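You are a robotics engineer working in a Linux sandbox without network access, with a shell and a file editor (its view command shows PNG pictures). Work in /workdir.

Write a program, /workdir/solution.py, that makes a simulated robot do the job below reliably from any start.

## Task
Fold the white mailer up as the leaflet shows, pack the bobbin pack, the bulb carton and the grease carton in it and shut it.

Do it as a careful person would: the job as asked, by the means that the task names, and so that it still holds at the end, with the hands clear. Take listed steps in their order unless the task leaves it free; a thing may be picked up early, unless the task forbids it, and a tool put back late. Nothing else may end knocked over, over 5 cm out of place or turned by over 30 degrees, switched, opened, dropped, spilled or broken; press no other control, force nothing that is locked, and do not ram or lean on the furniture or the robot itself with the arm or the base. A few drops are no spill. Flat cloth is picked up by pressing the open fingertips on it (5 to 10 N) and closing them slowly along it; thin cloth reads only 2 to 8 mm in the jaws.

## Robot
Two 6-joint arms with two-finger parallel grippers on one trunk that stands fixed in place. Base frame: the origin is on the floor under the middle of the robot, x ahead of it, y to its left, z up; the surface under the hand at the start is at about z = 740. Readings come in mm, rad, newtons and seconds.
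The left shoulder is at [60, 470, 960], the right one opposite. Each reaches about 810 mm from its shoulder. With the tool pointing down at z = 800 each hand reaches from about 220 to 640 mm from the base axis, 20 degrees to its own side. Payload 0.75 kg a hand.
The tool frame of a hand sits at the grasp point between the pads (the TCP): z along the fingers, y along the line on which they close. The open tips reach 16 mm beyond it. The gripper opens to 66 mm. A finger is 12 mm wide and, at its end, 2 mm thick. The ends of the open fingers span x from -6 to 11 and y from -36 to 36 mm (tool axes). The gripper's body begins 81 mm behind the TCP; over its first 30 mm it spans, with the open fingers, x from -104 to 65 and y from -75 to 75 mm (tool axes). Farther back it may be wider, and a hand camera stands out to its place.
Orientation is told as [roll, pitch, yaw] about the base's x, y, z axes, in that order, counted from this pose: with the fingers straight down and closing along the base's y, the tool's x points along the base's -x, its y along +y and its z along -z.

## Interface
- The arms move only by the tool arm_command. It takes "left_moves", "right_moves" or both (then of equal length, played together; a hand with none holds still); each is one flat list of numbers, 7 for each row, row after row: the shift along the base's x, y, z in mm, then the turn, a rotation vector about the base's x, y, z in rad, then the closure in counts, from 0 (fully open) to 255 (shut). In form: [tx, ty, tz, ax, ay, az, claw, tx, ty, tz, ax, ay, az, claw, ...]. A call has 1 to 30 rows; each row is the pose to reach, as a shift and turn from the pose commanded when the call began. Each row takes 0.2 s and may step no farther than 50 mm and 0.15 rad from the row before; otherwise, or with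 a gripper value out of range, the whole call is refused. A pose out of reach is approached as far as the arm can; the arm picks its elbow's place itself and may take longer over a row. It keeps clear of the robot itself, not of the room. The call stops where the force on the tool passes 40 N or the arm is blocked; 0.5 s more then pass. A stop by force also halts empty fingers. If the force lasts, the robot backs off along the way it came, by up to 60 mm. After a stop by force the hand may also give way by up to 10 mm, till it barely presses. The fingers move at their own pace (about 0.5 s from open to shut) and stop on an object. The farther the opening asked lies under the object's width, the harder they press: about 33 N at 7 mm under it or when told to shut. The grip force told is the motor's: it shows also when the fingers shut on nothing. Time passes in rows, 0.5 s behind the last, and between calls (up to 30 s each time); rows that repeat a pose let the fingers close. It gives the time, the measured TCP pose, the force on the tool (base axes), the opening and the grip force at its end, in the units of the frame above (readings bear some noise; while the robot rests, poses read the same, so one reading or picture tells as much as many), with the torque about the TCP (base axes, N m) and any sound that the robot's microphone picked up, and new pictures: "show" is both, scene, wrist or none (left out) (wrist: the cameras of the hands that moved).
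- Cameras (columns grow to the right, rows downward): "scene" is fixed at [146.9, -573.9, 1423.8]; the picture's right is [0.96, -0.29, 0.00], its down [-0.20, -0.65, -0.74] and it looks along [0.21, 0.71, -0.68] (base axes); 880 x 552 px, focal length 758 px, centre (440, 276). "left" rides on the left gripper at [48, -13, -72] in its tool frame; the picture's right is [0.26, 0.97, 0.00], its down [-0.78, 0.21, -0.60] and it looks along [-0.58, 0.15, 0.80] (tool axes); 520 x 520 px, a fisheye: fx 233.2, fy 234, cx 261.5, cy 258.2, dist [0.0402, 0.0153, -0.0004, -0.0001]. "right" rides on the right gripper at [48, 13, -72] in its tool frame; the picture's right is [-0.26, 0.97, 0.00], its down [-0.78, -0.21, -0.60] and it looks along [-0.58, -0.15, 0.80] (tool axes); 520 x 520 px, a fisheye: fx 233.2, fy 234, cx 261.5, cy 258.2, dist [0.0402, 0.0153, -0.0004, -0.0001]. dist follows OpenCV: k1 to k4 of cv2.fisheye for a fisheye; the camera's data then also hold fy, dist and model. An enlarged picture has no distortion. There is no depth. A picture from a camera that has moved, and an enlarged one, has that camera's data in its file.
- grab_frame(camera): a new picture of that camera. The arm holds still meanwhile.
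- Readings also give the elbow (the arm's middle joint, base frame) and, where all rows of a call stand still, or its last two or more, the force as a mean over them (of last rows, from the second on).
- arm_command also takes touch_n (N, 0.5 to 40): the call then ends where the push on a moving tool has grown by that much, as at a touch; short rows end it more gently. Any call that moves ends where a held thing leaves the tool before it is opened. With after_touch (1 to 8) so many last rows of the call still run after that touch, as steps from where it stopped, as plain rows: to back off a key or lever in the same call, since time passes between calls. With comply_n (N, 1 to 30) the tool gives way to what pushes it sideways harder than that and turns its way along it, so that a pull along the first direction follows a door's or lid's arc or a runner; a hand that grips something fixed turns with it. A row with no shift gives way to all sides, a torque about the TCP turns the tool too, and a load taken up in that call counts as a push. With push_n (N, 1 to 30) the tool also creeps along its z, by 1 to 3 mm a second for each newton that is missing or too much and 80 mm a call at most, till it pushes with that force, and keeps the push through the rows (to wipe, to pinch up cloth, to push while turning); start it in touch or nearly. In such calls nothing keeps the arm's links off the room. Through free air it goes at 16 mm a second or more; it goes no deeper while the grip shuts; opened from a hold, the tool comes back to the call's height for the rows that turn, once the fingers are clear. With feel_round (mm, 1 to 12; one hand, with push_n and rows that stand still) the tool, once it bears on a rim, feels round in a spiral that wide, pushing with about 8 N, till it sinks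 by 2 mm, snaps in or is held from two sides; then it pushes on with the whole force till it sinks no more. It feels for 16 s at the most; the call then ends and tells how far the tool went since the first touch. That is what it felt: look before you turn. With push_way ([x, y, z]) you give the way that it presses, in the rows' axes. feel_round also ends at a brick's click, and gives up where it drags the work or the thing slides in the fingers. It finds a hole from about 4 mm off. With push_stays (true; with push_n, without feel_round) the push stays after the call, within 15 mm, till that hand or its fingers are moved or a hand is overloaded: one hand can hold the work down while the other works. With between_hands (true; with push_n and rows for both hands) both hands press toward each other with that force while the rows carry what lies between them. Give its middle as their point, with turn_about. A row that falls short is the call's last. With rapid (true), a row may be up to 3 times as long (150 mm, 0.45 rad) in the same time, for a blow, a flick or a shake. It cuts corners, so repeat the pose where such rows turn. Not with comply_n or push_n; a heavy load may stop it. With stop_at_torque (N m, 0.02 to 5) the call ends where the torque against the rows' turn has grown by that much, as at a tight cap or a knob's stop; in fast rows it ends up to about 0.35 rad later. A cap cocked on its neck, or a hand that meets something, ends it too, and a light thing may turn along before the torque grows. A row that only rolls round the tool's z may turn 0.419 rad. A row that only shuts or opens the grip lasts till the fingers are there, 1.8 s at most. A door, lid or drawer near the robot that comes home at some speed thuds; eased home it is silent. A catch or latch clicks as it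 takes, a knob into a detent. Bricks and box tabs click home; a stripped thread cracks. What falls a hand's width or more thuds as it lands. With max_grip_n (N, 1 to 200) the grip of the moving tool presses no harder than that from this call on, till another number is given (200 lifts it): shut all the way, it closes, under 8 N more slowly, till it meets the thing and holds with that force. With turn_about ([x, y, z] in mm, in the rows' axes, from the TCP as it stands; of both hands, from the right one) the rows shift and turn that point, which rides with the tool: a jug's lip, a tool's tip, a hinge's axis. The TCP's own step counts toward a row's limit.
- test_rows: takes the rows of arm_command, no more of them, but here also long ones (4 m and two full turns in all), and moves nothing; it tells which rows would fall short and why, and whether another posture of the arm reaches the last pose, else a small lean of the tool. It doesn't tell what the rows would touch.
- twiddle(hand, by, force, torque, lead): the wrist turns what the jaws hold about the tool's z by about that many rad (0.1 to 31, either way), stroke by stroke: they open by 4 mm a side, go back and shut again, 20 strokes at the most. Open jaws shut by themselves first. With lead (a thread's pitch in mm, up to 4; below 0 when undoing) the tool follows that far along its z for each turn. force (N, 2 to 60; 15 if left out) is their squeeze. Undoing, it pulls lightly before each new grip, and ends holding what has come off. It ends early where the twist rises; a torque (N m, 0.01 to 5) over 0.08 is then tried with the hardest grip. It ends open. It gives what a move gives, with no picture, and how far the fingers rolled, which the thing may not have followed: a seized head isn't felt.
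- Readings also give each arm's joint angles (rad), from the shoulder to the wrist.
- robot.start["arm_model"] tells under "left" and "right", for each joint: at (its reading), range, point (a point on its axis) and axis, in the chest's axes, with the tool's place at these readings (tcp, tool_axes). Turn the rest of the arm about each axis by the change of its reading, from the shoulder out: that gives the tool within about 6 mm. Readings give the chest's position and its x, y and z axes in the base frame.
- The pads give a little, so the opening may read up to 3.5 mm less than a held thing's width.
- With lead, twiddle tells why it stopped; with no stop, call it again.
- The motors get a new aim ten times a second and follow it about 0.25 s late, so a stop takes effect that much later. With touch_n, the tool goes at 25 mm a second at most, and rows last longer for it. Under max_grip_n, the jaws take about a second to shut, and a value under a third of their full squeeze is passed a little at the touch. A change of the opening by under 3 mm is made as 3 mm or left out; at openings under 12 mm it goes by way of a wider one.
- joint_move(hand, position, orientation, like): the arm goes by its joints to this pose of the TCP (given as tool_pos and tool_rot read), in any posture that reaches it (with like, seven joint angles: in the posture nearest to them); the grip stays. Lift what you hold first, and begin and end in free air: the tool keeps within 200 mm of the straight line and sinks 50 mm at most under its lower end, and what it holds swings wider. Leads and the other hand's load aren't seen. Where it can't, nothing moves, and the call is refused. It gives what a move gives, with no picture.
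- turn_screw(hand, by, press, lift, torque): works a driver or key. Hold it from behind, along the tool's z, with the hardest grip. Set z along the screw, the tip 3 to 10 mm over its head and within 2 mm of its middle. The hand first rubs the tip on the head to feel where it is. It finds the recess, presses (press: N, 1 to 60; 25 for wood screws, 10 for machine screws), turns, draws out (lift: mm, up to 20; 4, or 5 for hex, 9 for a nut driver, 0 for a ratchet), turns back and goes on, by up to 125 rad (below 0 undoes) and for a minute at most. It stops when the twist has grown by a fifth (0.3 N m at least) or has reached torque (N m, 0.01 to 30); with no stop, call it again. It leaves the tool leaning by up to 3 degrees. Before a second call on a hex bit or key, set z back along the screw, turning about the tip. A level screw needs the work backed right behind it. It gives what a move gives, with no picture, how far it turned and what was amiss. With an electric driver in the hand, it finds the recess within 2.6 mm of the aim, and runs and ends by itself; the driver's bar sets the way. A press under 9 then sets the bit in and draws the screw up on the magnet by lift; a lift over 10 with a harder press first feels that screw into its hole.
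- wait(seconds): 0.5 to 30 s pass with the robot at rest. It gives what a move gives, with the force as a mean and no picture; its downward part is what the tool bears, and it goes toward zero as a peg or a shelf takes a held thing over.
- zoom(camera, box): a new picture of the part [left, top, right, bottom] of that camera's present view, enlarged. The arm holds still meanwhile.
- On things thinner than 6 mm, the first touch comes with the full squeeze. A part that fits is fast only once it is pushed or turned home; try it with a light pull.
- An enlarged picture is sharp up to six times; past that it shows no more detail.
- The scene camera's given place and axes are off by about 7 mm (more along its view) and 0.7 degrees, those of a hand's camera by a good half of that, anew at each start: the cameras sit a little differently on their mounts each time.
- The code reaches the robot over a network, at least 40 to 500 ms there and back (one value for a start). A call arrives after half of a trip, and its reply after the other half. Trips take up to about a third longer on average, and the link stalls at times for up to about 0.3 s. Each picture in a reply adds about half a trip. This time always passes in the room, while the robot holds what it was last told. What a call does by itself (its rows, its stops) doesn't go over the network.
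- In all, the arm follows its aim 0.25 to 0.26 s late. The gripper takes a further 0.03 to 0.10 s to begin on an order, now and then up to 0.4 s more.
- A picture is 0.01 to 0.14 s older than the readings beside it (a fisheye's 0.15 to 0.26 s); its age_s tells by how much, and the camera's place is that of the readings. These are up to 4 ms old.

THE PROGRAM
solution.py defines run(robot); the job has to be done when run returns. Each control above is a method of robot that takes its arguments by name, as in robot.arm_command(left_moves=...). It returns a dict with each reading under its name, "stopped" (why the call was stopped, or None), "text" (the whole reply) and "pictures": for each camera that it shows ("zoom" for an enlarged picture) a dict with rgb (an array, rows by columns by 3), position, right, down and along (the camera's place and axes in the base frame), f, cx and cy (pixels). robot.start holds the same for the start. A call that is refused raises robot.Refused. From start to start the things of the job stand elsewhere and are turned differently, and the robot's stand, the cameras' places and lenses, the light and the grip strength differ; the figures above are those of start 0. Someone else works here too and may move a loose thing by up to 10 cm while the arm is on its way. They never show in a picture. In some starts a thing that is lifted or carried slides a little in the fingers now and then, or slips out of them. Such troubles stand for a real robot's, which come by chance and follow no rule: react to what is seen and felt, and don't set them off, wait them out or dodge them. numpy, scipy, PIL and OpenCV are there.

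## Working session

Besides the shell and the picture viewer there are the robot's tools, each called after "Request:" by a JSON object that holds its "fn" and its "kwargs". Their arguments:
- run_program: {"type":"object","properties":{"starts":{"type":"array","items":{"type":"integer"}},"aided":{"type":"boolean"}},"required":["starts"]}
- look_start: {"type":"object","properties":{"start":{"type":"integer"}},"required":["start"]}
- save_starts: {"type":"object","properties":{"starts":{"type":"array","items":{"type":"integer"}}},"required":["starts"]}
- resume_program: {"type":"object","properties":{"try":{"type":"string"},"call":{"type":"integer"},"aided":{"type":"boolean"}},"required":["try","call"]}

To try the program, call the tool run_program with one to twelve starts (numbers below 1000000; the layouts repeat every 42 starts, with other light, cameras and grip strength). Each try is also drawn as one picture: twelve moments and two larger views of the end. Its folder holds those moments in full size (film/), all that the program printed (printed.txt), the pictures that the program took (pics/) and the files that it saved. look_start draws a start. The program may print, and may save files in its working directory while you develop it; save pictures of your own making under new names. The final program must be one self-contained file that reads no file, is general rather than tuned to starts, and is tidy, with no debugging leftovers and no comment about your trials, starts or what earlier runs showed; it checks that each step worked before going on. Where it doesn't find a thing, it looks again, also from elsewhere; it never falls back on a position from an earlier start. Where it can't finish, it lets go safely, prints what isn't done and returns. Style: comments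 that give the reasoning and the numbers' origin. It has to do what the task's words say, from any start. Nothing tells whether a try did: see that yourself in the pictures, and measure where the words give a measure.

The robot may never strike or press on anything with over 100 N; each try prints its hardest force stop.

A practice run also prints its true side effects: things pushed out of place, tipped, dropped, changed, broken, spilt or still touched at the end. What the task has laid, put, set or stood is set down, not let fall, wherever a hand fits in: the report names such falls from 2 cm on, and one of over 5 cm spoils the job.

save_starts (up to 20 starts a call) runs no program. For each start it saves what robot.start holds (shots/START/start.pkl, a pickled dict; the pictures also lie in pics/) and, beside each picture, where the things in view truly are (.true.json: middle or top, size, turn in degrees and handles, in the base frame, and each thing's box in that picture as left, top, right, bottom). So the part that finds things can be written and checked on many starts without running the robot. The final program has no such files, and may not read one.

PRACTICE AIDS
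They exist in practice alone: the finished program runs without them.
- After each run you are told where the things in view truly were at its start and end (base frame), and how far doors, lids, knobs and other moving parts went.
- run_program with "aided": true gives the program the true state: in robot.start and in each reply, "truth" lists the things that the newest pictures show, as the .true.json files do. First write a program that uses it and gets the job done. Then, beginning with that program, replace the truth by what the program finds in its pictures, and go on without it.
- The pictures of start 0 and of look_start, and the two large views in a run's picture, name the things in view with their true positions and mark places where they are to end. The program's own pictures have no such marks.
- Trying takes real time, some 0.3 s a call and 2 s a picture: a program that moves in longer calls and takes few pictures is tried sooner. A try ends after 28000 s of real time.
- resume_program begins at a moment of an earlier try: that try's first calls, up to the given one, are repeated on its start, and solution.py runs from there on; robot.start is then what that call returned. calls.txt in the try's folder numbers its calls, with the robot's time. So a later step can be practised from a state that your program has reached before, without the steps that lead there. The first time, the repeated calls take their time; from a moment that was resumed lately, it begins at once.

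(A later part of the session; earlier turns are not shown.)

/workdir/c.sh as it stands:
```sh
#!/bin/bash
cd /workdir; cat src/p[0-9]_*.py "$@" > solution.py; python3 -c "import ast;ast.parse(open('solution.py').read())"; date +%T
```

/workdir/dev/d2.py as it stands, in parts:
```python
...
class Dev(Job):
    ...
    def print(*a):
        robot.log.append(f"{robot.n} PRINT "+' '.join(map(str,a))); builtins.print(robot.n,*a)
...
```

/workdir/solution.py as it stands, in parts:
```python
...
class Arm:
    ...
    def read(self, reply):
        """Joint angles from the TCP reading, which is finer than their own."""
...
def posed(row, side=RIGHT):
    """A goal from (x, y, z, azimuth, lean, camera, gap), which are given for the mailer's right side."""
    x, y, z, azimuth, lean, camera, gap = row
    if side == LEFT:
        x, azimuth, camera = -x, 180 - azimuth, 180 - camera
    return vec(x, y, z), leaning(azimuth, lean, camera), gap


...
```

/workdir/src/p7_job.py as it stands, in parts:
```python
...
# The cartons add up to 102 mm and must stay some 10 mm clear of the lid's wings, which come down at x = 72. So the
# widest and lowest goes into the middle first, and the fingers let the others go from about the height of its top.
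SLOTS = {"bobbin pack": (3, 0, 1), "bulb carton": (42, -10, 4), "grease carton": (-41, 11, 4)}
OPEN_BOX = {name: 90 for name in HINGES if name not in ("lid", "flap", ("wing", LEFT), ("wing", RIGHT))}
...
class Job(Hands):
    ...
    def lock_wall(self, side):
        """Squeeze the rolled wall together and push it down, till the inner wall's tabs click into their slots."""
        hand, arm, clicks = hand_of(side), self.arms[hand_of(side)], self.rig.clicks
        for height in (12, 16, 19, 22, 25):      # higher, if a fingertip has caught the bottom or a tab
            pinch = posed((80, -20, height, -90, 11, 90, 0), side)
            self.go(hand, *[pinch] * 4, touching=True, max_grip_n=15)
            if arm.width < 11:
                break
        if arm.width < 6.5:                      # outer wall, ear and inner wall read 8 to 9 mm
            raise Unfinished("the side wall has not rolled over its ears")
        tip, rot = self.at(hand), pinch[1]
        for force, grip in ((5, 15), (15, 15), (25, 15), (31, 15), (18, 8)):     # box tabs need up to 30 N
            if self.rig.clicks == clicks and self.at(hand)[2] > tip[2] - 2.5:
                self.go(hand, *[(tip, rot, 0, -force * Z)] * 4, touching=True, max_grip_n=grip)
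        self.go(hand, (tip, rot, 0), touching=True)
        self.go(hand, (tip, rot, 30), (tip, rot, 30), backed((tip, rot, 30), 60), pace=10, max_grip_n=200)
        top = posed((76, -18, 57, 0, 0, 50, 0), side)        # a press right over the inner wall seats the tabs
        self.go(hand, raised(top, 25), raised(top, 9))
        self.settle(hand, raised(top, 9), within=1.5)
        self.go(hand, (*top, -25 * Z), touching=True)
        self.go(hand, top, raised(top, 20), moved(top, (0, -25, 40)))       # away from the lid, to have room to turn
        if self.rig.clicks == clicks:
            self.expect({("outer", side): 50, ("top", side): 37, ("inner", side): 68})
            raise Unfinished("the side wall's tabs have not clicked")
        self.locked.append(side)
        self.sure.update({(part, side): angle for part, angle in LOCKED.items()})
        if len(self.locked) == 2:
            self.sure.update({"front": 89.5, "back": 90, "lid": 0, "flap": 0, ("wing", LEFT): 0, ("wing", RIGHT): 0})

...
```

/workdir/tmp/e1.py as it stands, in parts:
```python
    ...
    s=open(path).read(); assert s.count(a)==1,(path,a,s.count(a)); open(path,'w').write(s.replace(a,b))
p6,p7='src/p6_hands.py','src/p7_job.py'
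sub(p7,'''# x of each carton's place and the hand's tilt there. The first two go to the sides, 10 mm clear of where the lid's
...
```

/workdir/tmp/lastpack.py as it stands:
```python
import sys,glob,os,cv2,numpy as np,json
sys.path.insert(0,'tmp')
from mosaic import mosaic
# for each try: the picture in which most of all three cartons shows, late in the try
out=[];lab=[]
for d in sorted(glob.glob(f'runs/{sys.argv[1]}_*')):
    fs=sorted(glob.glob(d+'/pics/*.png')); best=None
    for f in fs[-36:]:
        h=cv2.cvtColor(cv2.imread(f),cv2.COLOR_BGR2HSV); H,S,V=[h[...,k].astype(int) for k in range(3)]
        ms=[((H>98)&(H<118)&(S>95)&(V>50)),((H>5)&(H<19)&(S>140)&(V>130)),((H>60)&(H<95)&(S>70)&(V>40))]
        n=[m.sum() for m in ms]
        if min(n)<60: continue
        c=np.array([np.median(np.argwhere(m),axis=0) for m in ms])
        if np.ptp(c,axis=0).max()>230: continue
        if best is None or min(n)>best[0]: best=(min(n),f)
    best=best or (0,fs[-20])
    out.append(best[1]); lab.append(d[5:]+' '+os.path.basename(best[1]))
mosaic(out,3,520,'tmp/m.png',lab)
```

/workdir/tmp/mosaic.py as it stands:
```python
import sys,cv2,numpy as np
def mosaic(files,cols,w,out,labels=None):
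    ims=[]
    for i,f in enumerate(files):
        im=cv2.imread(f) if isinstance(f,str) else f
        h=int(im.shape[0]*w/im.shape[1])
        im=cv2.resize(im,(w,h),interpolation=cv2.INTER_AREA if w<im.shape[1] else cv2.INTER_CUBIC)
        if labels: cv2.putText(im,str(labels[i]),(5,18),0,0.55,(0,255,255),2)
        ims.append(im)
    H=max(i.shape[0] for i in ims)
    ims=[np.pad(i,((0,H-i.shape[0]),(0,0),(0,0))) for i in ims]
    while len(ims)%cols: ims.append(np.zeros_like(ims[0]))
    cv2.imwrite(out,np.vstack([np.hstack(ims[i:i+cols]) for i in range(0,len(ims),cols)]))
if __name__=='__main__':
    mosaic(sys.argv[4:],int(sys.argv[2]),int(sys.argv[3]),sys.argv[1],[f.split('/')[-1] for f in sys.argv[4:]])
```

View /workdir/tmp/m.png

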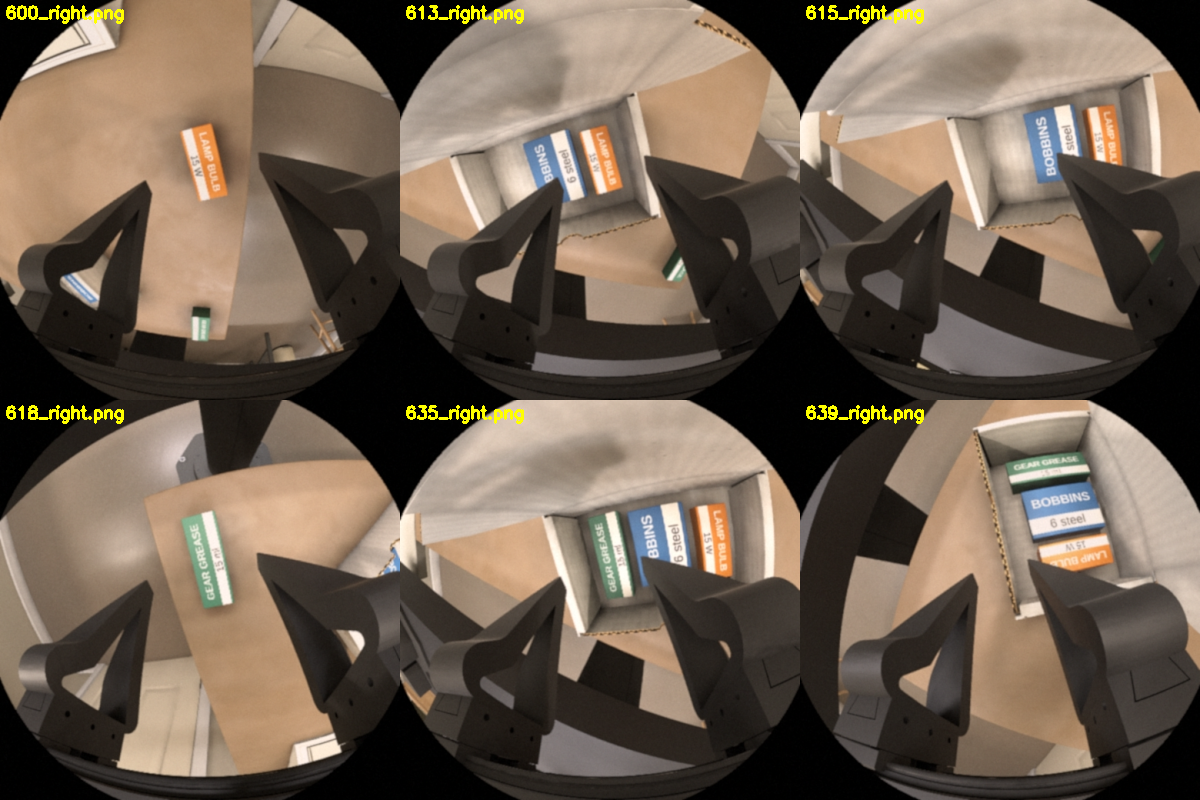

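```bash
cd /workdir; cat > tmp/t70.py <<'EOF'
import glob,re,numpy as np
rows=[]
for f in sorted(glob.glob('runs/09[4-9]_*/log.txt')+glob.glob('runs/10[01]_*/log.txt')):
    L=[l for l in open(f) if ' lock_wall ' in l]
    P=[]
    for l in L:
        m=re.match(r'(\d+) lock_wall ([lr])\[([^]]*)\] g(\d+) F\[([^]]*)\] \[([^]]*)\]',l)
        if not m: continue
        s='L' if m[2]=='l' else 'R'; t=re.search(rf't{s}(\d+)',l)
        P.append((s,np.array(m[3].split(),float),int(m[4]),np.array(m[5].split(),float),np.array(m[6].split(),float),int(t[1]) if t else 0))
    for a,b,c in zip(P,P[1:],P[2:]):
        if a[0]==b[0]==c[0] and b[2]==0 and 60<a[1][2]<70 and c[1][2]>80 and a[2]==0 and 70<a[5]<95:
            rows.append((b[0],abs(b[1][0]),b[1][2],b[3][2],a[5],c[5],b[4][0],b[4][1],f[5:-8]))
for s in 'LR':
    R=sorted(r for r in rows if r[0]==s); print(s,len(R),'mean x',np.mean([r[1] for r in R]).round(1))
    print('; '.join(f'x{r[1]:.1f} z{r[2]:.0f} {r[4]}>{r[5]}' for r in R))
EOF
python3 tmp/t70.py
```

```text
L 25 mean x 79.3
x76.6 z56 80>86; x76.9 z56 81>88; x76.9 z57 80>87; x77.3 z56 80>88; x77.5 z57 80>88; x77.9 z56 80>86; x78.1 z58 80>88; x78.2 z56 80>88; x78.5 z56 81>87; x78.8 z57 80>88; x78.8 z57 80>88; x79.0 z56 81>86; x79.7 z57 80>85; x80.0 z57 80>87; x80.2 z56 80>84; x80.3 z56 80>87; x80.3 z56 81>82; x80.4 z56 80>80; x80.5 z56 80>86; x80.7 z56 80>86; x80.8 z56 80>87; x80.9 z55 81>81; x81.2 z56 81>81; x81.5 z56 80>81; x81.7 z56 80>80
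R 30 mean x 79.4
x76.4 z57 74>88; x77.1 z56 78>88; x77.1 z57 77>87; x77.1 z58 80>88; x77.2 z56 80>89; x77.4 z56 78>86; x77.6 z55 80>89; x77.6 z57 76>88; x77.7 z55 79>87; x78.1 z55 80>87; x78.2 z57 79>91; x78.5 z55 80>87; x78.7 z56 80>87; x78.7 z56 73>88; x78.8 z56 74>86; x79.0 z56 80>87; x79.0 z56 80>89; x79.1 z56 80>87; x79.1 z57 80>88; x79.3 z56 80>88; x79.3 z58 80>89; x79.5 z55 80>88; x79.6 z55 80>88; x79.6 z57 74>83; x80.0 z56 80>87; x80.3 z56 80>87; x80.6 z57 77>82; x80.9 z56 80>86; x89.8 z28 94>94; x91.6 z32 94>94
```

```bash
cd /workdir; python3 - <<'EOF'
def sub(path, a, b):
    s=open(path).read(); assert s.count(a)==1,(path,a,s.count(a)); open(path,'w').write(s.replace(a,b))
p7='src/p7_job.py'
sub(p7,'''        top = posed((76, -18, 57, 0, 0, 50, 0), side)        # a press right over the inner wall seats the tabs
''','''        # A press right over the inner wall (x = 76.5) seats the tabs; under load the soft arm drifts 2 mm outward.
        top = posed((74.5, -18, 57, 0, 0, 50, 0), side)
''')
sub(p7,'''# widest and lowest goes into the middle first, and the fingers let the others go from about the height of its top.
''','''# widest and lowest goes into the middle first; the others are let go with the fingertips about level with its top,
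# where opening them hardly nudges it.
''')
EOF
./c.sh; cp solution.py tmp/final_v4.py; diff tmp/final_v3.py solution.py; awk 'length>120{print FILENAME": "FNR}' solution.py; grep -n -i "open(\|pickle\|truth\|start [0-9]\|trial\|debug" solution.py; timeout 400 python3 tmp/dry.py 8 2>&1 | tail -3
```

```text
19:02:08
1666c1666,1667
< # widest and lowest goes into the middle first, and the fingers let the others go from about the height of its top.
---
> # widest and lowest goes into the middle first; the others are let go with the fingertips about level with its top,
> # where opening them hardly nudges it.
2097c2098,2099
<         top = posed((76, -18, 57, 0, 0, 50, 0), side)        # a press right over the inner wall seats the tabs
---
>         # A press right over the inner wall (x = 76.5) seats the tabs; under load the soft arm drifts 2 mm outward.
>         top = posed((74.5, -18, 57, 0, 0, 50, 0), side)
8 289 36s  | 3:nip_front_wall:l lim9 3:nip_front_wall:l room-3 5:press_back_wall:l lim6 8:lock_wall:r room-8 9:lock_wall:l room-5 13:fold_wing:r lim9 16:tuck:l lim4
```

Request:
{"fn": "run_program", "kwargs": {"starts": [176,181,184,190,197,207], "aided": false}}

```text
start 176: the program ran to its end; ended at 1747 s after 641 calls; force stops 0; side effects: none; picture: runs/106_start176/film.png
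truly, at the start (base frame, mm): white mailer middle [312.0, 184.0, 741.0], turned -88.0 degrees; bobbin pack middle [433.0, -61.0, 748.0], turned 12.0 degrees; white mailer inside top [316.0, 184.0, 743.0], turned -88.0 degrees; bulb carton middle [483.0, -178.0, 753.0], turned -77.0 degrees; grease carton middle [354.0, -116.0, 750.0], turned 153.0 degrees; white mailer back wall middle [393.0, 187.0, 741.0], turned to -0.0 degrees (shut 90.0, open 0.0); white mailer right back ear middle [395.0, 83.0, 741.0], turned to 0.0 degrees (shut 90.0, open 0.0); white mailer lid middle [471.0, 190.0, 741.0], turned to -0.0 degrees (shut 90.0, open 0.0); white mailer right lid wing middle [476.0, 99.0, 741.0], turned to 0.0 degrees (shut 90.0, open 0.0); white mailer right outer wall middle [316.0, 74.0, 741.0], turned to -0.0 degrees (shut 90.0, open 0.0); white mailer left back ear middle [387.0, 290.0, 741.0], turned to 0.0 degrees (shut 90.0, open 0.0); white mailer right wall top middle [318.0, 44.0, 741.0], turned to 0.0 degrees (shut 90.0, open 0.0); white mailer left lid wing middle [469.0, 281.0, 741.0], turned to 0.0 degrees (shut 90.0, open 0.0); white mailer left outer wall middle [308.0, 294.0, 741.0], turned to -0.0 degrees (shut 90.0, open 0.0); white mailer front wall middle [232.0, 180.0, 741.0], turned to 0.0 degrees (shut 90.0, open 0.0); white mailer tuck flap middle [546.0, 193.0, 741.0], turned to -0.0 degrees (shut 90.0, open 0.0)
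truly, at the end (base frame, mm): white mailer middle [351.0, 9.0, 741.0], turned -82.0 degrees; white mailer inside top [355.0, 10.0, 743.0], turned -82.0 degrees; white mailer right wall top middle [362.0, -70.0, 794.0], turned to 91.6 degrees (shut 90.0, open 0.0); white mailer right outer wall middle [363.0, -74.0, 768.0], turned to 89.5 degrees (shut 90.0, open 0.0); white mailer right inner wall middle [362.0, -67.0, 768.0], turned to 87.6 degrees (shut 90.0, open 0.0); white mailer right lid wing middle [361.0, -62.0, 773.0], turned to 89.9 degrees (shut 90.0, open 0.0); white mailer lid middle [352.0, 9.0, 792.0], turned to 91.3 degrees (shut 90.0, open 0.0); white mailer front wall middle [298.0, 2.0, 768.0], turned to 89.3 degrees (shut 90.0, open 0.0); white mailer tuck flap middle [301.0, 2.0, 767.0], turned to 88.2 degrees (shut 90.0, open 0.0); white mailer left wall top middle [341.0, 88.0, 795.0], turned to 89.1 degrees (shut 90.0, open 0.0); white mailer left outer wall middle [340.0, 92.0, 768.0], turned to 89.5 degrees (shut 90.0, open 0.0); white mailer back wall middle [404.0, 16.0, 768.0], turned to 91.2 degrees (shut 90.0, open 0.0); white mailer left inner wall middle [341.0, 85.0, 769.0], turned to 90.1 degrees (shut 90.0, open 0.0); white mailer left lid wing middle [342.0, 81.0, 773.0], turned to 89.0 degrees (shut 90.0, open 0.0); mailer leaflet middle [667.0, 243.0, 873.0], turned -85.0 degrees
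truly, parts that move: white mailer back wall turns from 90 (shut) to 0 (open) degrees: -0 at the start, -0 to 147.1 on the way, 91.2 at the end; white mailer right back ear turns from 90 (shut) to 0 (open) degrees: 0 at the start, -26.1 to 143.5 on the way, 89.5 at the end; white mailer lid turns from 90 (shut) to 0 (open) degrees: -0 at the start, -1.2 to 91.4 on the way, 91.3 at the end; white mailer right lid wing turns from 90 (shut) to 0 (open) degrees: 0 at the start, 0 to 152.1 on the way, 89.9 at the end; white mailer right outer wall turns from 90 (shut) to 0 (open) degrees: -0 at the start, -0.2 to 90.5 on the way, 89.5 at the end; white mailer left back ear turns from 90 (shut) to 0 (open) degrees: 0 at the start, -26.1 to 141.1 on the way, 89.5 at the end; white mailer right wall top turns from 90 (shut) to 0 (open) degrees: 0 at the start, -1 to 93.8 on the way, 91.6 at the end; white mailer left lid wing turns from 90 (shut) to 0 (open) degrees: 0 at the start, -15.8 to 149.1 on the way, 89 at the end
The mailer is folded, packed and shut.

start 181: the program ran to its end; ended at 1881 s after 674 calls; force stops 0; side effects: none; picture: runs/106_start181/film.png
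truly, at the start (base frame, mm): white mailer middle [413.0, 257.0, 741.0], turned -59.0 degrees; bobbin pack middle [336.0, 53.0, 748.0], turned -105.0 degrees; white mailer inside top [416.0, 259.0, 743.0], turned -59.0 degrees; bulb carton middle [538.0, -8.0, 753.0], turned 1.0 degrees; grease carton middle [529.0, -111.0, 750.0], turned 31.0 degrees; white mailer back wall middle [482.0, 299.0, 741.0], turned to -0.0 degrees (shut 90.0, open 0.0); white mailer left outer wall middle [356.0, 351.0, 741.0], turned to -0.0 degrees (shut 90.0, open 0.0); white mailer left back ear middle [427.0, 386.0, 741.0], turned to 0.0 degrees (shut 90.0, open 0.0); white mailer left wall top middle [340.0, 376.0, 741.0], turned to 0.0 degrees (shut 90.0, open 0.0); white mailer front wall middle [344.0, 215.0, 741.0], turned to 0.0 degrees (shut 90.0, open 0.0); white mailer left front ear middle [292.0, 304.0, 741.0], turned to -0.0 degrees (shut 90.0, open 0.0); white mailer left inner wall middle [325.0, 401.0, 741.0], turned to 0.0 degrees (shut 90.0, open 0.0); white mailer lid middle [549.0, 339.0, 741.0], turned to -0.0 degrees (shut 90.0, open 0.0); white mailer left lid wing middle [503.0, 418.0, 741.0], turned to 0.0 degrees (shut 90.0, open 0.0); white mailer right back ear middle [534.0, 209.0, 741.0], turned to 0.0 degrees (shut 90.0, open 0.0); white mailer right outer wall middle [470.0, 163.0, 741.0], turned to -0.0 degrees (shut 90.0, open 0.0)
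truly, at the end (base frame, mm): white mailer middle [360.0, 12.0, 741.0], turned -83.0 degrees; white mailer right wall top middle [370.0, -68.0, 795.0], turned to 89.5 degrees (shut 90.0, open 0.0); white mailer right outer wall middle [371.0, -71.0, 768.0], turned to 89.5 degrees (shut 90.0, open 0.0); white mailer right inner wall middle [370.0, -64.0, 769.0], turned to 89.7 degrees (shut 90.0, open 0.0); white mailer right lid wing middle [370.0, -60.0, 773.0], turned to 89.2 degrees (shut 90.0, open 0.0); white mailer lid middle [361.0, 12.0, 792.0], turned to 91.3 degrees (shut 90.0, open 0.0); white mailer front wall middle [306.0, 5.0, 768.0], turned to 89.2 degrees (shut 90.0, open 0.0); white mailer tuck flap middle [309.0, 5.0, 767.0], turned to 88.2 degrees (shut 90.0, open 0.0); white mailer left wall top middle [350.0, 91.0, 795.0], turned to 87.9 degrees (shut 90.0, open 0.0); white mailer back wall middle [413.0, 19.0, 768.0], turned to 91.2 degrees (shut 90.0, open 0.0); white mailer left outer wall middle [350.0, 95.0, 768.0], turned to 89.5 degrees (shut 90.0, open 0.0); white mailer left back ear middle [380.0, 95.0, 766.0], turned to 89.5 degrees (shut 90.0, open 0.0); white mailer left inner wall middle [351.0, 88.0, 769.0], turned to 91.3 degrees (shut 90.0, open 0.0); white mailer left lid wing middle [352.0, 84.0, 773.0], turned to 88.8 degrees (shut 90.0, open 0.0)
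truly, parts that move: white mailer back wall turns from 90 (shut) to 0 (open) degrees: -0 at the start, -0.1 to 148.3 on the way, 91.2 at the end; white mailer left outer wall turns from 90 (shut) to 0 (open) degrees: -0 at the start, -0.2 to 90.5 on the way, 89.5 at the end; white mailer left back ear turns from 90 (shut) to 0 (open) degrees: 0 at the start, -28.4 to 135 on the way, 89.5 at the end; white mailer left wall top turns from 90 (shut) to 0 (open) degrees: 0 at the start, 0 to 99.1 on the way, 87.9 at the end; white mailer front wall turns from 90 (shut) to 0 (open) degrees: 0 at the start, 0 to 145.3 on the way, 89.2 at the end; white mailer left front ear turns from 90 (shut) to 0 (open) degrees: -0 at the start, -20 to 139.7 on the way, 89.5 at the end; white mailer left inner wall turns from 90 (shut) to 0 (open) degrees: 0 at the start, 0 to 109.4 on the way, 91.3 at the end; white mailer lid turns from 90 (shut) to 0 (open) degrees: -0 at the start, -1.2 to 91.3 on the way, 91.3 at the end
The mailer is folded, packed and shut.

start 184: the program ran to its end; ended at 2040 s after 648 calls; force stops 0; side effects: none; picture: runs/106_start184/film.png
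truly, at the start (base frame, mm): white mailer middle [266.0, 178.0, 741.0], turned -87.0 degrees; bobbin pack middle [482.0, -83.0, 748.0], turned 7.0 degrees; white mailer inside top [270.0, 178.0, 743.0], turned -87.0 degrees; bulb carton middle [283.0, -160.0, 753.0], turned -14.0 degrees; grease carton middle [396.0, -179.0, 750.0], turned 144.0 degrees; white mailer right inner wall middle [275.0, 9.0, 741.0], turned to 0.0 degrees (shut 90.0, open 0.0); white mailer right outer wall middle [272.0, 68.0, 741.0], turned to -0.0 degrees (shut 90.0, open 0.0); white mailer right wall top middle [273.0, 38.0, 741.0], turned to 0.0 degrees (shut 90.0, open 0.0); white mailer right front ear middle [192.0, 70.0, 741.0], turned to -0.0 degrees (shut 90.0, open 0.0); white mailer right back ear middle [350.0, 79.0, 741.0], turned to 0.0 degrees (shut 90.0, open 0.0); white mailer front wall middle [186.0, 174.0, 741.0], turned to -0.0 degrees (shut 90.0, open 0.0); white mailer back wall middle [346.0, 182.0, 741.0], turned to -0.0 degrees (shut 90.0, open 0.0); white mailer right lid wing middle [431.0, 95.0, 741.0], turned to 0.0 degrees (shut 90.0, open 0.0); white mailer left outer wall middle [260.0, 288.0, 741.0], turned to -0.0 degrees (shut 90.0, open 0.0); white mailer lid middle [425.0, 186.0, 741.0], turned to -0.0 degrees (shut 90.0, open 0.0); white mailer left front ear middle [181.0, 277.0, 741.0], turned to -0.0 degrees (shut 90.0, open 0.0)
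truly, at the end (base frame, mm): white mailer middle [365.0, 16.0, 741.0], turned -82.0 degrees; white mailer right wall top middle [376.0, -64.0, 794.0], turned to 91.7 degrees (shut 90.0, open 0.0); white mailer right outer wall middle [376.0, -67.0, 768.0], turned to 89.5 degrees (shut 90.0, open 0.0); white mailer right lid wing middle [375.0, -56.0, 773.0], turned to 88.8 degrees (shut 90.0, open 0.0); white mailer right inner wall middle [375.0, -60.0, 768.0], turned to 87.6 degrees (shut 90.0, open 0.0); white mailer lid middle [366.0, 16.0, 792.0], turned to 91.2 degrees (shut 90.0, open 0.0); white mailer front wall middle [311.0, 8.0, 768.0], turned to 89.2 degrees (shut 90.0, open 0.0); white mailer tuck flap middle [314.0, 9.0, 767.0], turned to 88.3 degrees (shut 90.0, open 0.0); white mailer left wall top middle [355.0, 95.0, 795.0], turned to 88.2 degrees (shut 90.0, open 0.0); white mailer left outer wall middle [354.0, 98.0, 768.0], turned to 89.5 degrees (shut 90.0, open 0.0); white mailer left inner wall middle [355.0, 91.0, 769.0], turned to 91.0 degrees (shut 90.0, open 0.0); white mailer left lid wing middle [356.0, 87.0, 773.0], turned to 88.8 degrees (shut 90.0, open 0.0); white mailer back wall middle [418.0, 23.0, 768.0], turned to 91.3 degrees (shut 90.0, open 0.0)
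truly, parts that move: white mailer right inner wall turns from 90 (shut) to 0 (open) degrees: 0 at the start, 0 to 108.3 on the way, 87.6 at the end; white mailer right outer wall turns from 90 (shut) to 0 (open) degrees: -0 at the start, -0.2 to 90.5 on the way, 89.5 at the end; white mailer right wall top turns from 90 (shut) to 0 (open) degrees: 0 at the start, -1.1 to 93.8 on the way, 91.7 at the end; white mailer right front ear turns from 90 (shut) to 0 (open) degrees: -0 at the start, -21.4 to 138.9 on the way, 89.5 at the end; white mailer right back ear turns from 90 (shut) to 0 (open) degrees: 0 at the start, -27.8 to 141.8 on the way, 89.5 at the end; white mailer front wall turns from 90 (shut) to 0 (open) degrees: -0 at the start, -0 to 145.8 on the way, 89.2 at the end; white mailer back wall turns from 90 (shut) to 0 (open) degrees: -0 at the start, -0 to 148 on the way, 91.3 at the end; white mailer right lid wing turns from 90 (shut) to 0 (open) degrees: 0 at the start, -0.3 to 148.8 on the way, 88.8 at the end
The mailer is folded, packed and shut.

start 190: the program ran to its end; ended at 1837 s after 663 calls; force stops 0; side effects: none; picture: runs/106_start190/film.png
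truly, at the start (base frame, mm): white mailer middle [353.0, 249.0, 741.0], turned -87.0 degrees; bobbin pack middle [461.0, 51.0, 748.0], turned 43.0 degrees; white mailer inside top [357.0, 249.0, 743.0], turned -87.0 degrees; bulb carton middle [450.0, -40.0, 753.0], turned -44.0 degrees; grease carton middle [319.0, -56.0, 750.0], turned -114.0 degrees; white mailer right inner wall middle [362.0, 80.0, 741.0], turned to 0.0 degrees (shut 90.0, open 0.0); white mailer left back ear middle [427.0, 357.0, 741.0], turned to 0.0 degrees (shut 90.0, open 0.0); white mailer right wall top middle [361.0, 109.0, 741.0], turned to 0.0 degrees (shut 90.0, open 0.0); white mailer left lid wing middle [509.0, 349.0, 741.0], turned to 0.0 degrees (shut 90.0, open 0.0); white mailer right front ear middle [280.0, 142.0, 741.0], turned to -0.0 degrees (shut 90.0, open 0.0); white mailer left outer wall middle [348.0, 359.0, 741.0], turned to -0.0 degrees (shut 90.0, open 0.0); white mailer back wall middle [434.0, 253.0, 741.0], turned to -0.0 degrees (shut 90.0, open 0.0); white mailer right outer wall middle [359.0, 139.0, 741.0], turned to -0.0 degrees (shut 90.0, open 0.0); white mailer left wall top middle [346.0, 389.0, 741.0], turned to 0.0 degrees (shut 90.0, open 0.0); white mailer lid middle [513.0, 258.0, 741.0], turned to -0.0 degrees (shut 90.0, open 0.0); white mailer left inner wall middle [345.0, 418.0, 741.0], turned to 0.0 degrees (shut 90.0, open 0.0)
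truly, at the end (base frame, mm): white mailer middle [371.0, 16.0, 741.0], turned -84.0 degrees; white mailer right wall top middle [380.0, -64.0, 795.0], turned to 87.8 degrees (shut 90.0, open 0.0); white mailer right outer wall middle [381.0, -67.0, 768.0], turned to 89.5 degrees (shut 90.0, open 0.0); white mailer right inner wall middle [380.0, -60.0, 769.0], turned to 91.4 degrees (shut 90.0, open 0.0); white mailer right lid wing middle [380.0, -56.0, 773.0], turned to 89.0 degrees (shut 90.0, open 0.0); white mailer lid middle [372.0, 16.0, 792.0], turned to 91.3 degrees (shut 90.0, open 0.0); white mailer front wall middle [317.0, 10.0, 768.0], turned to 89.2 degrees (shut 90.0, open 0.0); white mailer tuck flap middle [320.0, 10.0, 767.0], turned to 88.2 degrees (shut 90.0, open 0.0); white mailer left wall top middle [363.0, 96.0, 795.0], turned to 89.2 degrees (shut 90.0, open 0.0); white mailer left outer wall middle [362.0, 99.0, 768.0], turned to 89.5 degrees (shut 90.0, open 0.0); white mailer left inner wall middle [363.0, 92.0, 769.0], turned to 90.1 degrees (shut 90.0, open 0.0); white mailer left lid wing middle [364.0, 88.0, 773.0], turned to 90.0 degrees (shut 90.0, open 0.0); white mailer back wall middle [425.0, 22.0, 768.0], turned to 91.2 degrees (shut 90.0, open 0.0)
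truly, parts that move: white mailer right inner wall turns from 90 (shut) to 0 (open) degrees: 0 at the start, 0 to 109 on the way, 91.4 at the end; white mailer left back ear turns from 90 (shut) to 0 (open) degrees: 0 at the start, -27.8 to 140.8 on the way, 89.5 at the end; white mailer right wall top turns from 90 (shut) to 0 (open) degrees: 0 at the start, -0.9 to 90 on the way, 87.8 at the end; white mailer left lid wing turns from 90 (shut) to 0 (open) degrees: 0 at the start, -16.1 to 150.9 on the way, 90 at the end; white mailer right front ear turns from 90 (shut) to 0 (open) degrees: -0 at the start, -20.2 to 138.8 on the way, 89.5 at the end; white mailer left outer wall turns from 90 (shut) to 0 (open) degrees: -0 at the start, -0.2 to 90.5 on the way, 89.5 at the end; white mailer back wall turns from 90 (shut) to 0 (open) degrees: -0 at the start, -0.1 to 147.8 on the way, 91.2 at the end; white mailer right outer wall turns from 90 (shut) to 0 (open) degrees: -0 at the start, -0.2 to 90.5 on the way, 89.5 at the end
The mailer is folded, packed and shut.

start 197: the program ran to its end; ended at 1768 s after 639 calls; force stops 0; side effects: none; picture: runs/106_start197/film.png
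truly, at the start (base frame, mm): white mailer middle [448.0, 202.0, 741.0], turned -163.0 degrees; bobbin pack middle [334.0, -93.0, 748.0], turned -80.0 degrees; white mailer inside top [449.0, 198.0, 743.0], turned -163.0 degrees; bulb carton middle [460.0, -124.0, 753.0], turned -33.0 degrees; grease carton middle [283.0, -185.0, 750.0], turned 7.0 degrees; white mailer front wall middle [424.0, 279.0, 741.0], turned to 0.0 degrees (shut 90.0, open 0.0); white mailer right front ear middle [326.0, 247.0, 741.0], turned to -0.0 degrees (shut 90.0, open 0.0); white mailer right outer wall middle [343.0, 170.0, 741.0], turned to -0.0 degrees (shut 90.0, open 0.0); white mailer right lid wing middle [408.0, 22.0, 741.0], turned to 0.0 degrees (shut 90.0, open 0.0); white mailer right wall top middle [314.0, 161.0, 741.0], turned to 0.0 degrees (shut 90.0, open 0.0); white mailer right inner wall middle [286.0, 152.0, 741.0], turned to 0.0 degrees (shut 90.0, open 0.0); white mailer right back ear middle [372.0, 96.0, 741.0], turned to 0.0 degrees (shut 90.0, open 0.0); white mailer back wall middle [472.0, 125.0, 741.0], turned to -0.0 degrees (shut 90.0, open 0.0); white mailer left front ear middle [523.0, 308.0, 741.0], turned to -0.0 degrees (shut 90.0, open 0.0); white mailer tuck flap middle [517.0, -22.0, 741.0], turned to -0.0 degrees (shut 90.0, open 0.0); white mailer left outer wall middle [553.0, 235.0, 741.0], turned to -0.0 degrees (shut 90.0, open 0.0)
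truly, at the end (base frame, mm): white mailer middle [362.0, 14.0, 741.0], turned -84.0 degrees; white mailer right wall top middle [371.0, -65.0, 795.0], turned to 89.0 degrees (shut 90.0, open 0.0); white mailer right outer wall middle [371.0, -69.0, 768.0], turned to 89.5 degrees (shut 90.0, open 0.0); white mailer right inner wall middle [370.0, -62.0, 769.0], turned to 90.2 degrees (shut 90.0, open 0.0); white mailer right lid wing middle [370.0, -57.0, 773.0], turned to 89.4 degrees (shut 90.0, open 0.0); white mailer lid middle [362.0, 14.0, 792.0], turned to 91.3 degrees (shut 90.0, open 0.0); white mailer front wall middle [308.0, 8.0, 768.0], turned to 89.3 degrees (shut 90.0, open 0.0); white mailer tuck flap middle [311.0, 9.0, 767.0], turned to 88.2 degrees (shut 90.0, open 0.0); white mailer left wall top middle [353.0, 94.0, 795.0], turned to 87.2 degrees (shut 90.0, open 0.0); white mailer left outer wall middle [353.0, 97.0, 768.0], turned to 89.5 degrees (shut 90.0, open 0.0); white mailer left inner wall middle [353.0, 90.0, 769.0], turned to 92.0 degrees (shut 90.0, open 0.0); white mailer left lid wing middle [354.0, 86.0, 773.0], turned to 90.1 degrees (shut 90.0, open 0.0); white mailer back wall middle [415.0, 20.0, 768.0], turned to 91.2 degrees (shut 90.0, open 0.0)
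truly, parts that move: white mailer front wall turns from 90 (shut) to 0 (open) degrees: 0 at the start, 0 to 144.9 on the way, 89.3 at the end; white mailer right front ear turns from 90 (shut) to 0 (open) degrees: -0 at the start, -19.1 to 136.3 on the way, 89.5 at the end; white mailer right outer wall turns from 90 (shut) to 0 (open) degrees: -0 at the start, -2.8 to 90.5 on the way, 89.5 at the end; white mailer right lid wing turns from 90 (shut) to 0 (open) degrees: 0 at the start, 0 to 149.8 on the way, 89.4 at the end; white mailer right wall top turns from 90 (shut) to 0 (open) degrees: 0 at the start, -1 to 90.7 on the way, 89 at the end; white mailer right inner wall turns from 90 (shut) to 0 (open) degrees: 0 at the start, 0 to 109.3 on the way, 90.2 at the end; white mailer right back ear turns from 90 (shut) to 0 (open) degrees: 0 at the start, -26.9 to 142.3 on the way, 89.5 at the end; white mailer back wall turns from 90 (shut) to 0 (open) degrees: -0 at the start, -0.1 to 147.4 on the way, 91.2 at the end
The mailer is folded, packed and shut.

start 207: the program ran to its end; ended at 1735 s after 610 calls; force stops 0; side effects: none; picture: runs/106_start207/film.png
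truly, at the start (base frame, mm): white mailer middle [320.0, 115.0, 741.0], turned -90.0 degrees; bobbin pack middle [511.0, -94.0, 748.0], turned -104.0 degrees; white mailer inside top [324.0, 115.0, 743.0], turned -90.0 degrees; bulb carton middle [423.0, -125.0, 753.0], turned 169.0 degrees; grease carton middle [323.0, -195.0, 750.0], turned -52.0 degrees; white mailer left back ear middle [399.0, 219.0, 741.0], turned to 0.0 degrees (shut 90.0, open 0.0); white mailer left lid wing middle [480.0, 206.0, 741.0], turned to 0.0 degrees (shut 90.0, open 0.0); white mailer left outer wall middle [320.0, 225.0, 741.0], turned to -0.0 degrees (shut 90.0, open 0.0); white mailer back wall middle [400.0, 115.0, 741.0], turned to -0.0 degrees (shut 90.0, open 0.0); white mailer left wall top middle [319.0, 255.0, 741.0], turned to 0.0 degrees (shut 90.0, open 0.0); white mailer left inner wall middle [319.0, 284.0, 741.0], turned to 0.0 degrees (shut 90.0, open 0.0); white mailer lid middle [479.0, 115.0, 741.0], turned to -0.0 degrees (shut 90.0, open 0.0); white mailer left front ear middle [240.0, 218.0, 741.0], turned to -0.0 degrees (shut 90.0, open 0.0); white mailer tuck flap middle [554.0, 115.0, 741.0], turned to -0.0 degrees (shut 90.0, open 0.0); white mailer front wall middle [240.0, 115.0, 741.0], turned to -0.0 degrees (shut 90.0, open 0.0); white mailer right back ear middle [399.0, 12.0, 741.0], turned to 0.0 degrees (shut 90.0, open 0.0)
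truly, at the end (base frame, mm): white mailer middle [361.0, 6.0, 741.0], turned -83.0 degrees; white mailer right wall top middle [371.0, -73.0, 795.0], turned to 88.6 degrees (shut 90.0, open 0.0); white mailer right outer wall middle [371.0, -77.0, 768.0], turned to 89.5 degrees (shut 90.0, open 0.0); white mailer right inner wall middle [370.0, -70.0, 769.0], turned to 90.6 degrees (shut 90.0, open 0.0); white mailer right lid wing middle [370.0, -66.0, 773.0], turned to 88.8 degrees (shut 90.0, open 0.0); white mailer lid middle [362.0, 6.0, 792.0], turned to 91.3 degrees (shut 90.0, open 0.0); white mailer front wall middle [307.0, 0.0, 768.0], turned to 89.2 degrees (shut 90.0, open 0.0); white mailer tuck flap middle [310.0, 0.0, 767.0], turned to 88.2 degrees (shut 90.0, open 0.0); white mailer left wall top middle [352.0, 86.0, 795.0], turned to 86.8 degrees (shut 90.0, open 0.0); white mailer left outer wall middle [352.0, 89.0, 768.0], turned to 89.5 degrees (shut 90.0, open 0.0); white mailer back wall middle [414.0, 12.0, 768.0], turned to 91.2 degrees (shut 90.0, open 0.0); white mailer left inner wall middle [352.0, 82.0, 769.0], turned to 92.4 degrees (shut 90.0, open 0.0); white mailer left lid wing middle [353.0, 78.0, 773.0], turned to 88.8 degrees (shut 90.0, open 0.0)
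truly, parts that move: white mailer left back ear turns from 90 (shut) to 0 (open) degrees: 0 at the start, -27 to 141 on the way, 89.5 at the end; white mailer left lid wing turns from 90 (shut) to 0 (open) degrees: 0 at the start, -16.2 to 148.5 on the way, 88.8 at the end; white mailer left outer wall turns from 90 (shut) to 0 (open) degrees: -0 at the start, -0.2 to 90.2 on the way, 89.5 at the end; white mailer back wall turns from 90 (shut) to 0 (open) degrees: -0 at the start, -0 to 147.4 on the way, 91.2 at the end; white mailer left wall top turns from 90 (shut) to 0 (open) degrees: 0 at the start, 0 to 98.9 on the way, 86.8 at the end; white mailer left inner wall turns from 90 (shut) to 0 (open) degrees: 0 at the start, -0.1 to 109.5 on the way, 92.4 at the end; white mailer lid turns from 90 (shut) to 0 (open) degrees: -0 at the start, -1.5 to 91.3 on the way, 91.3 at the end; white mailer left front ear turns from 90 (shut) to 0 (open) degrees: -0 at the start, -24.4 to 143.7 on the way, 89.5 at the end
The mailer is folded, packed and shut.
```

```bash
cd /workdir; sed -i 's/fs\[-36:\]/fs[-24:]/; s/best=best or (0,fs\[-20\])/best=best or (0,fs[-19])/' tmp/lastpack.py; sed -i 's/mosaic(out,3,520/mosaic(out,3,400/' tmp/lastpack.py; timeout 200 python3 tmp/lastpack.py 106
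```

```text
(no output)
```

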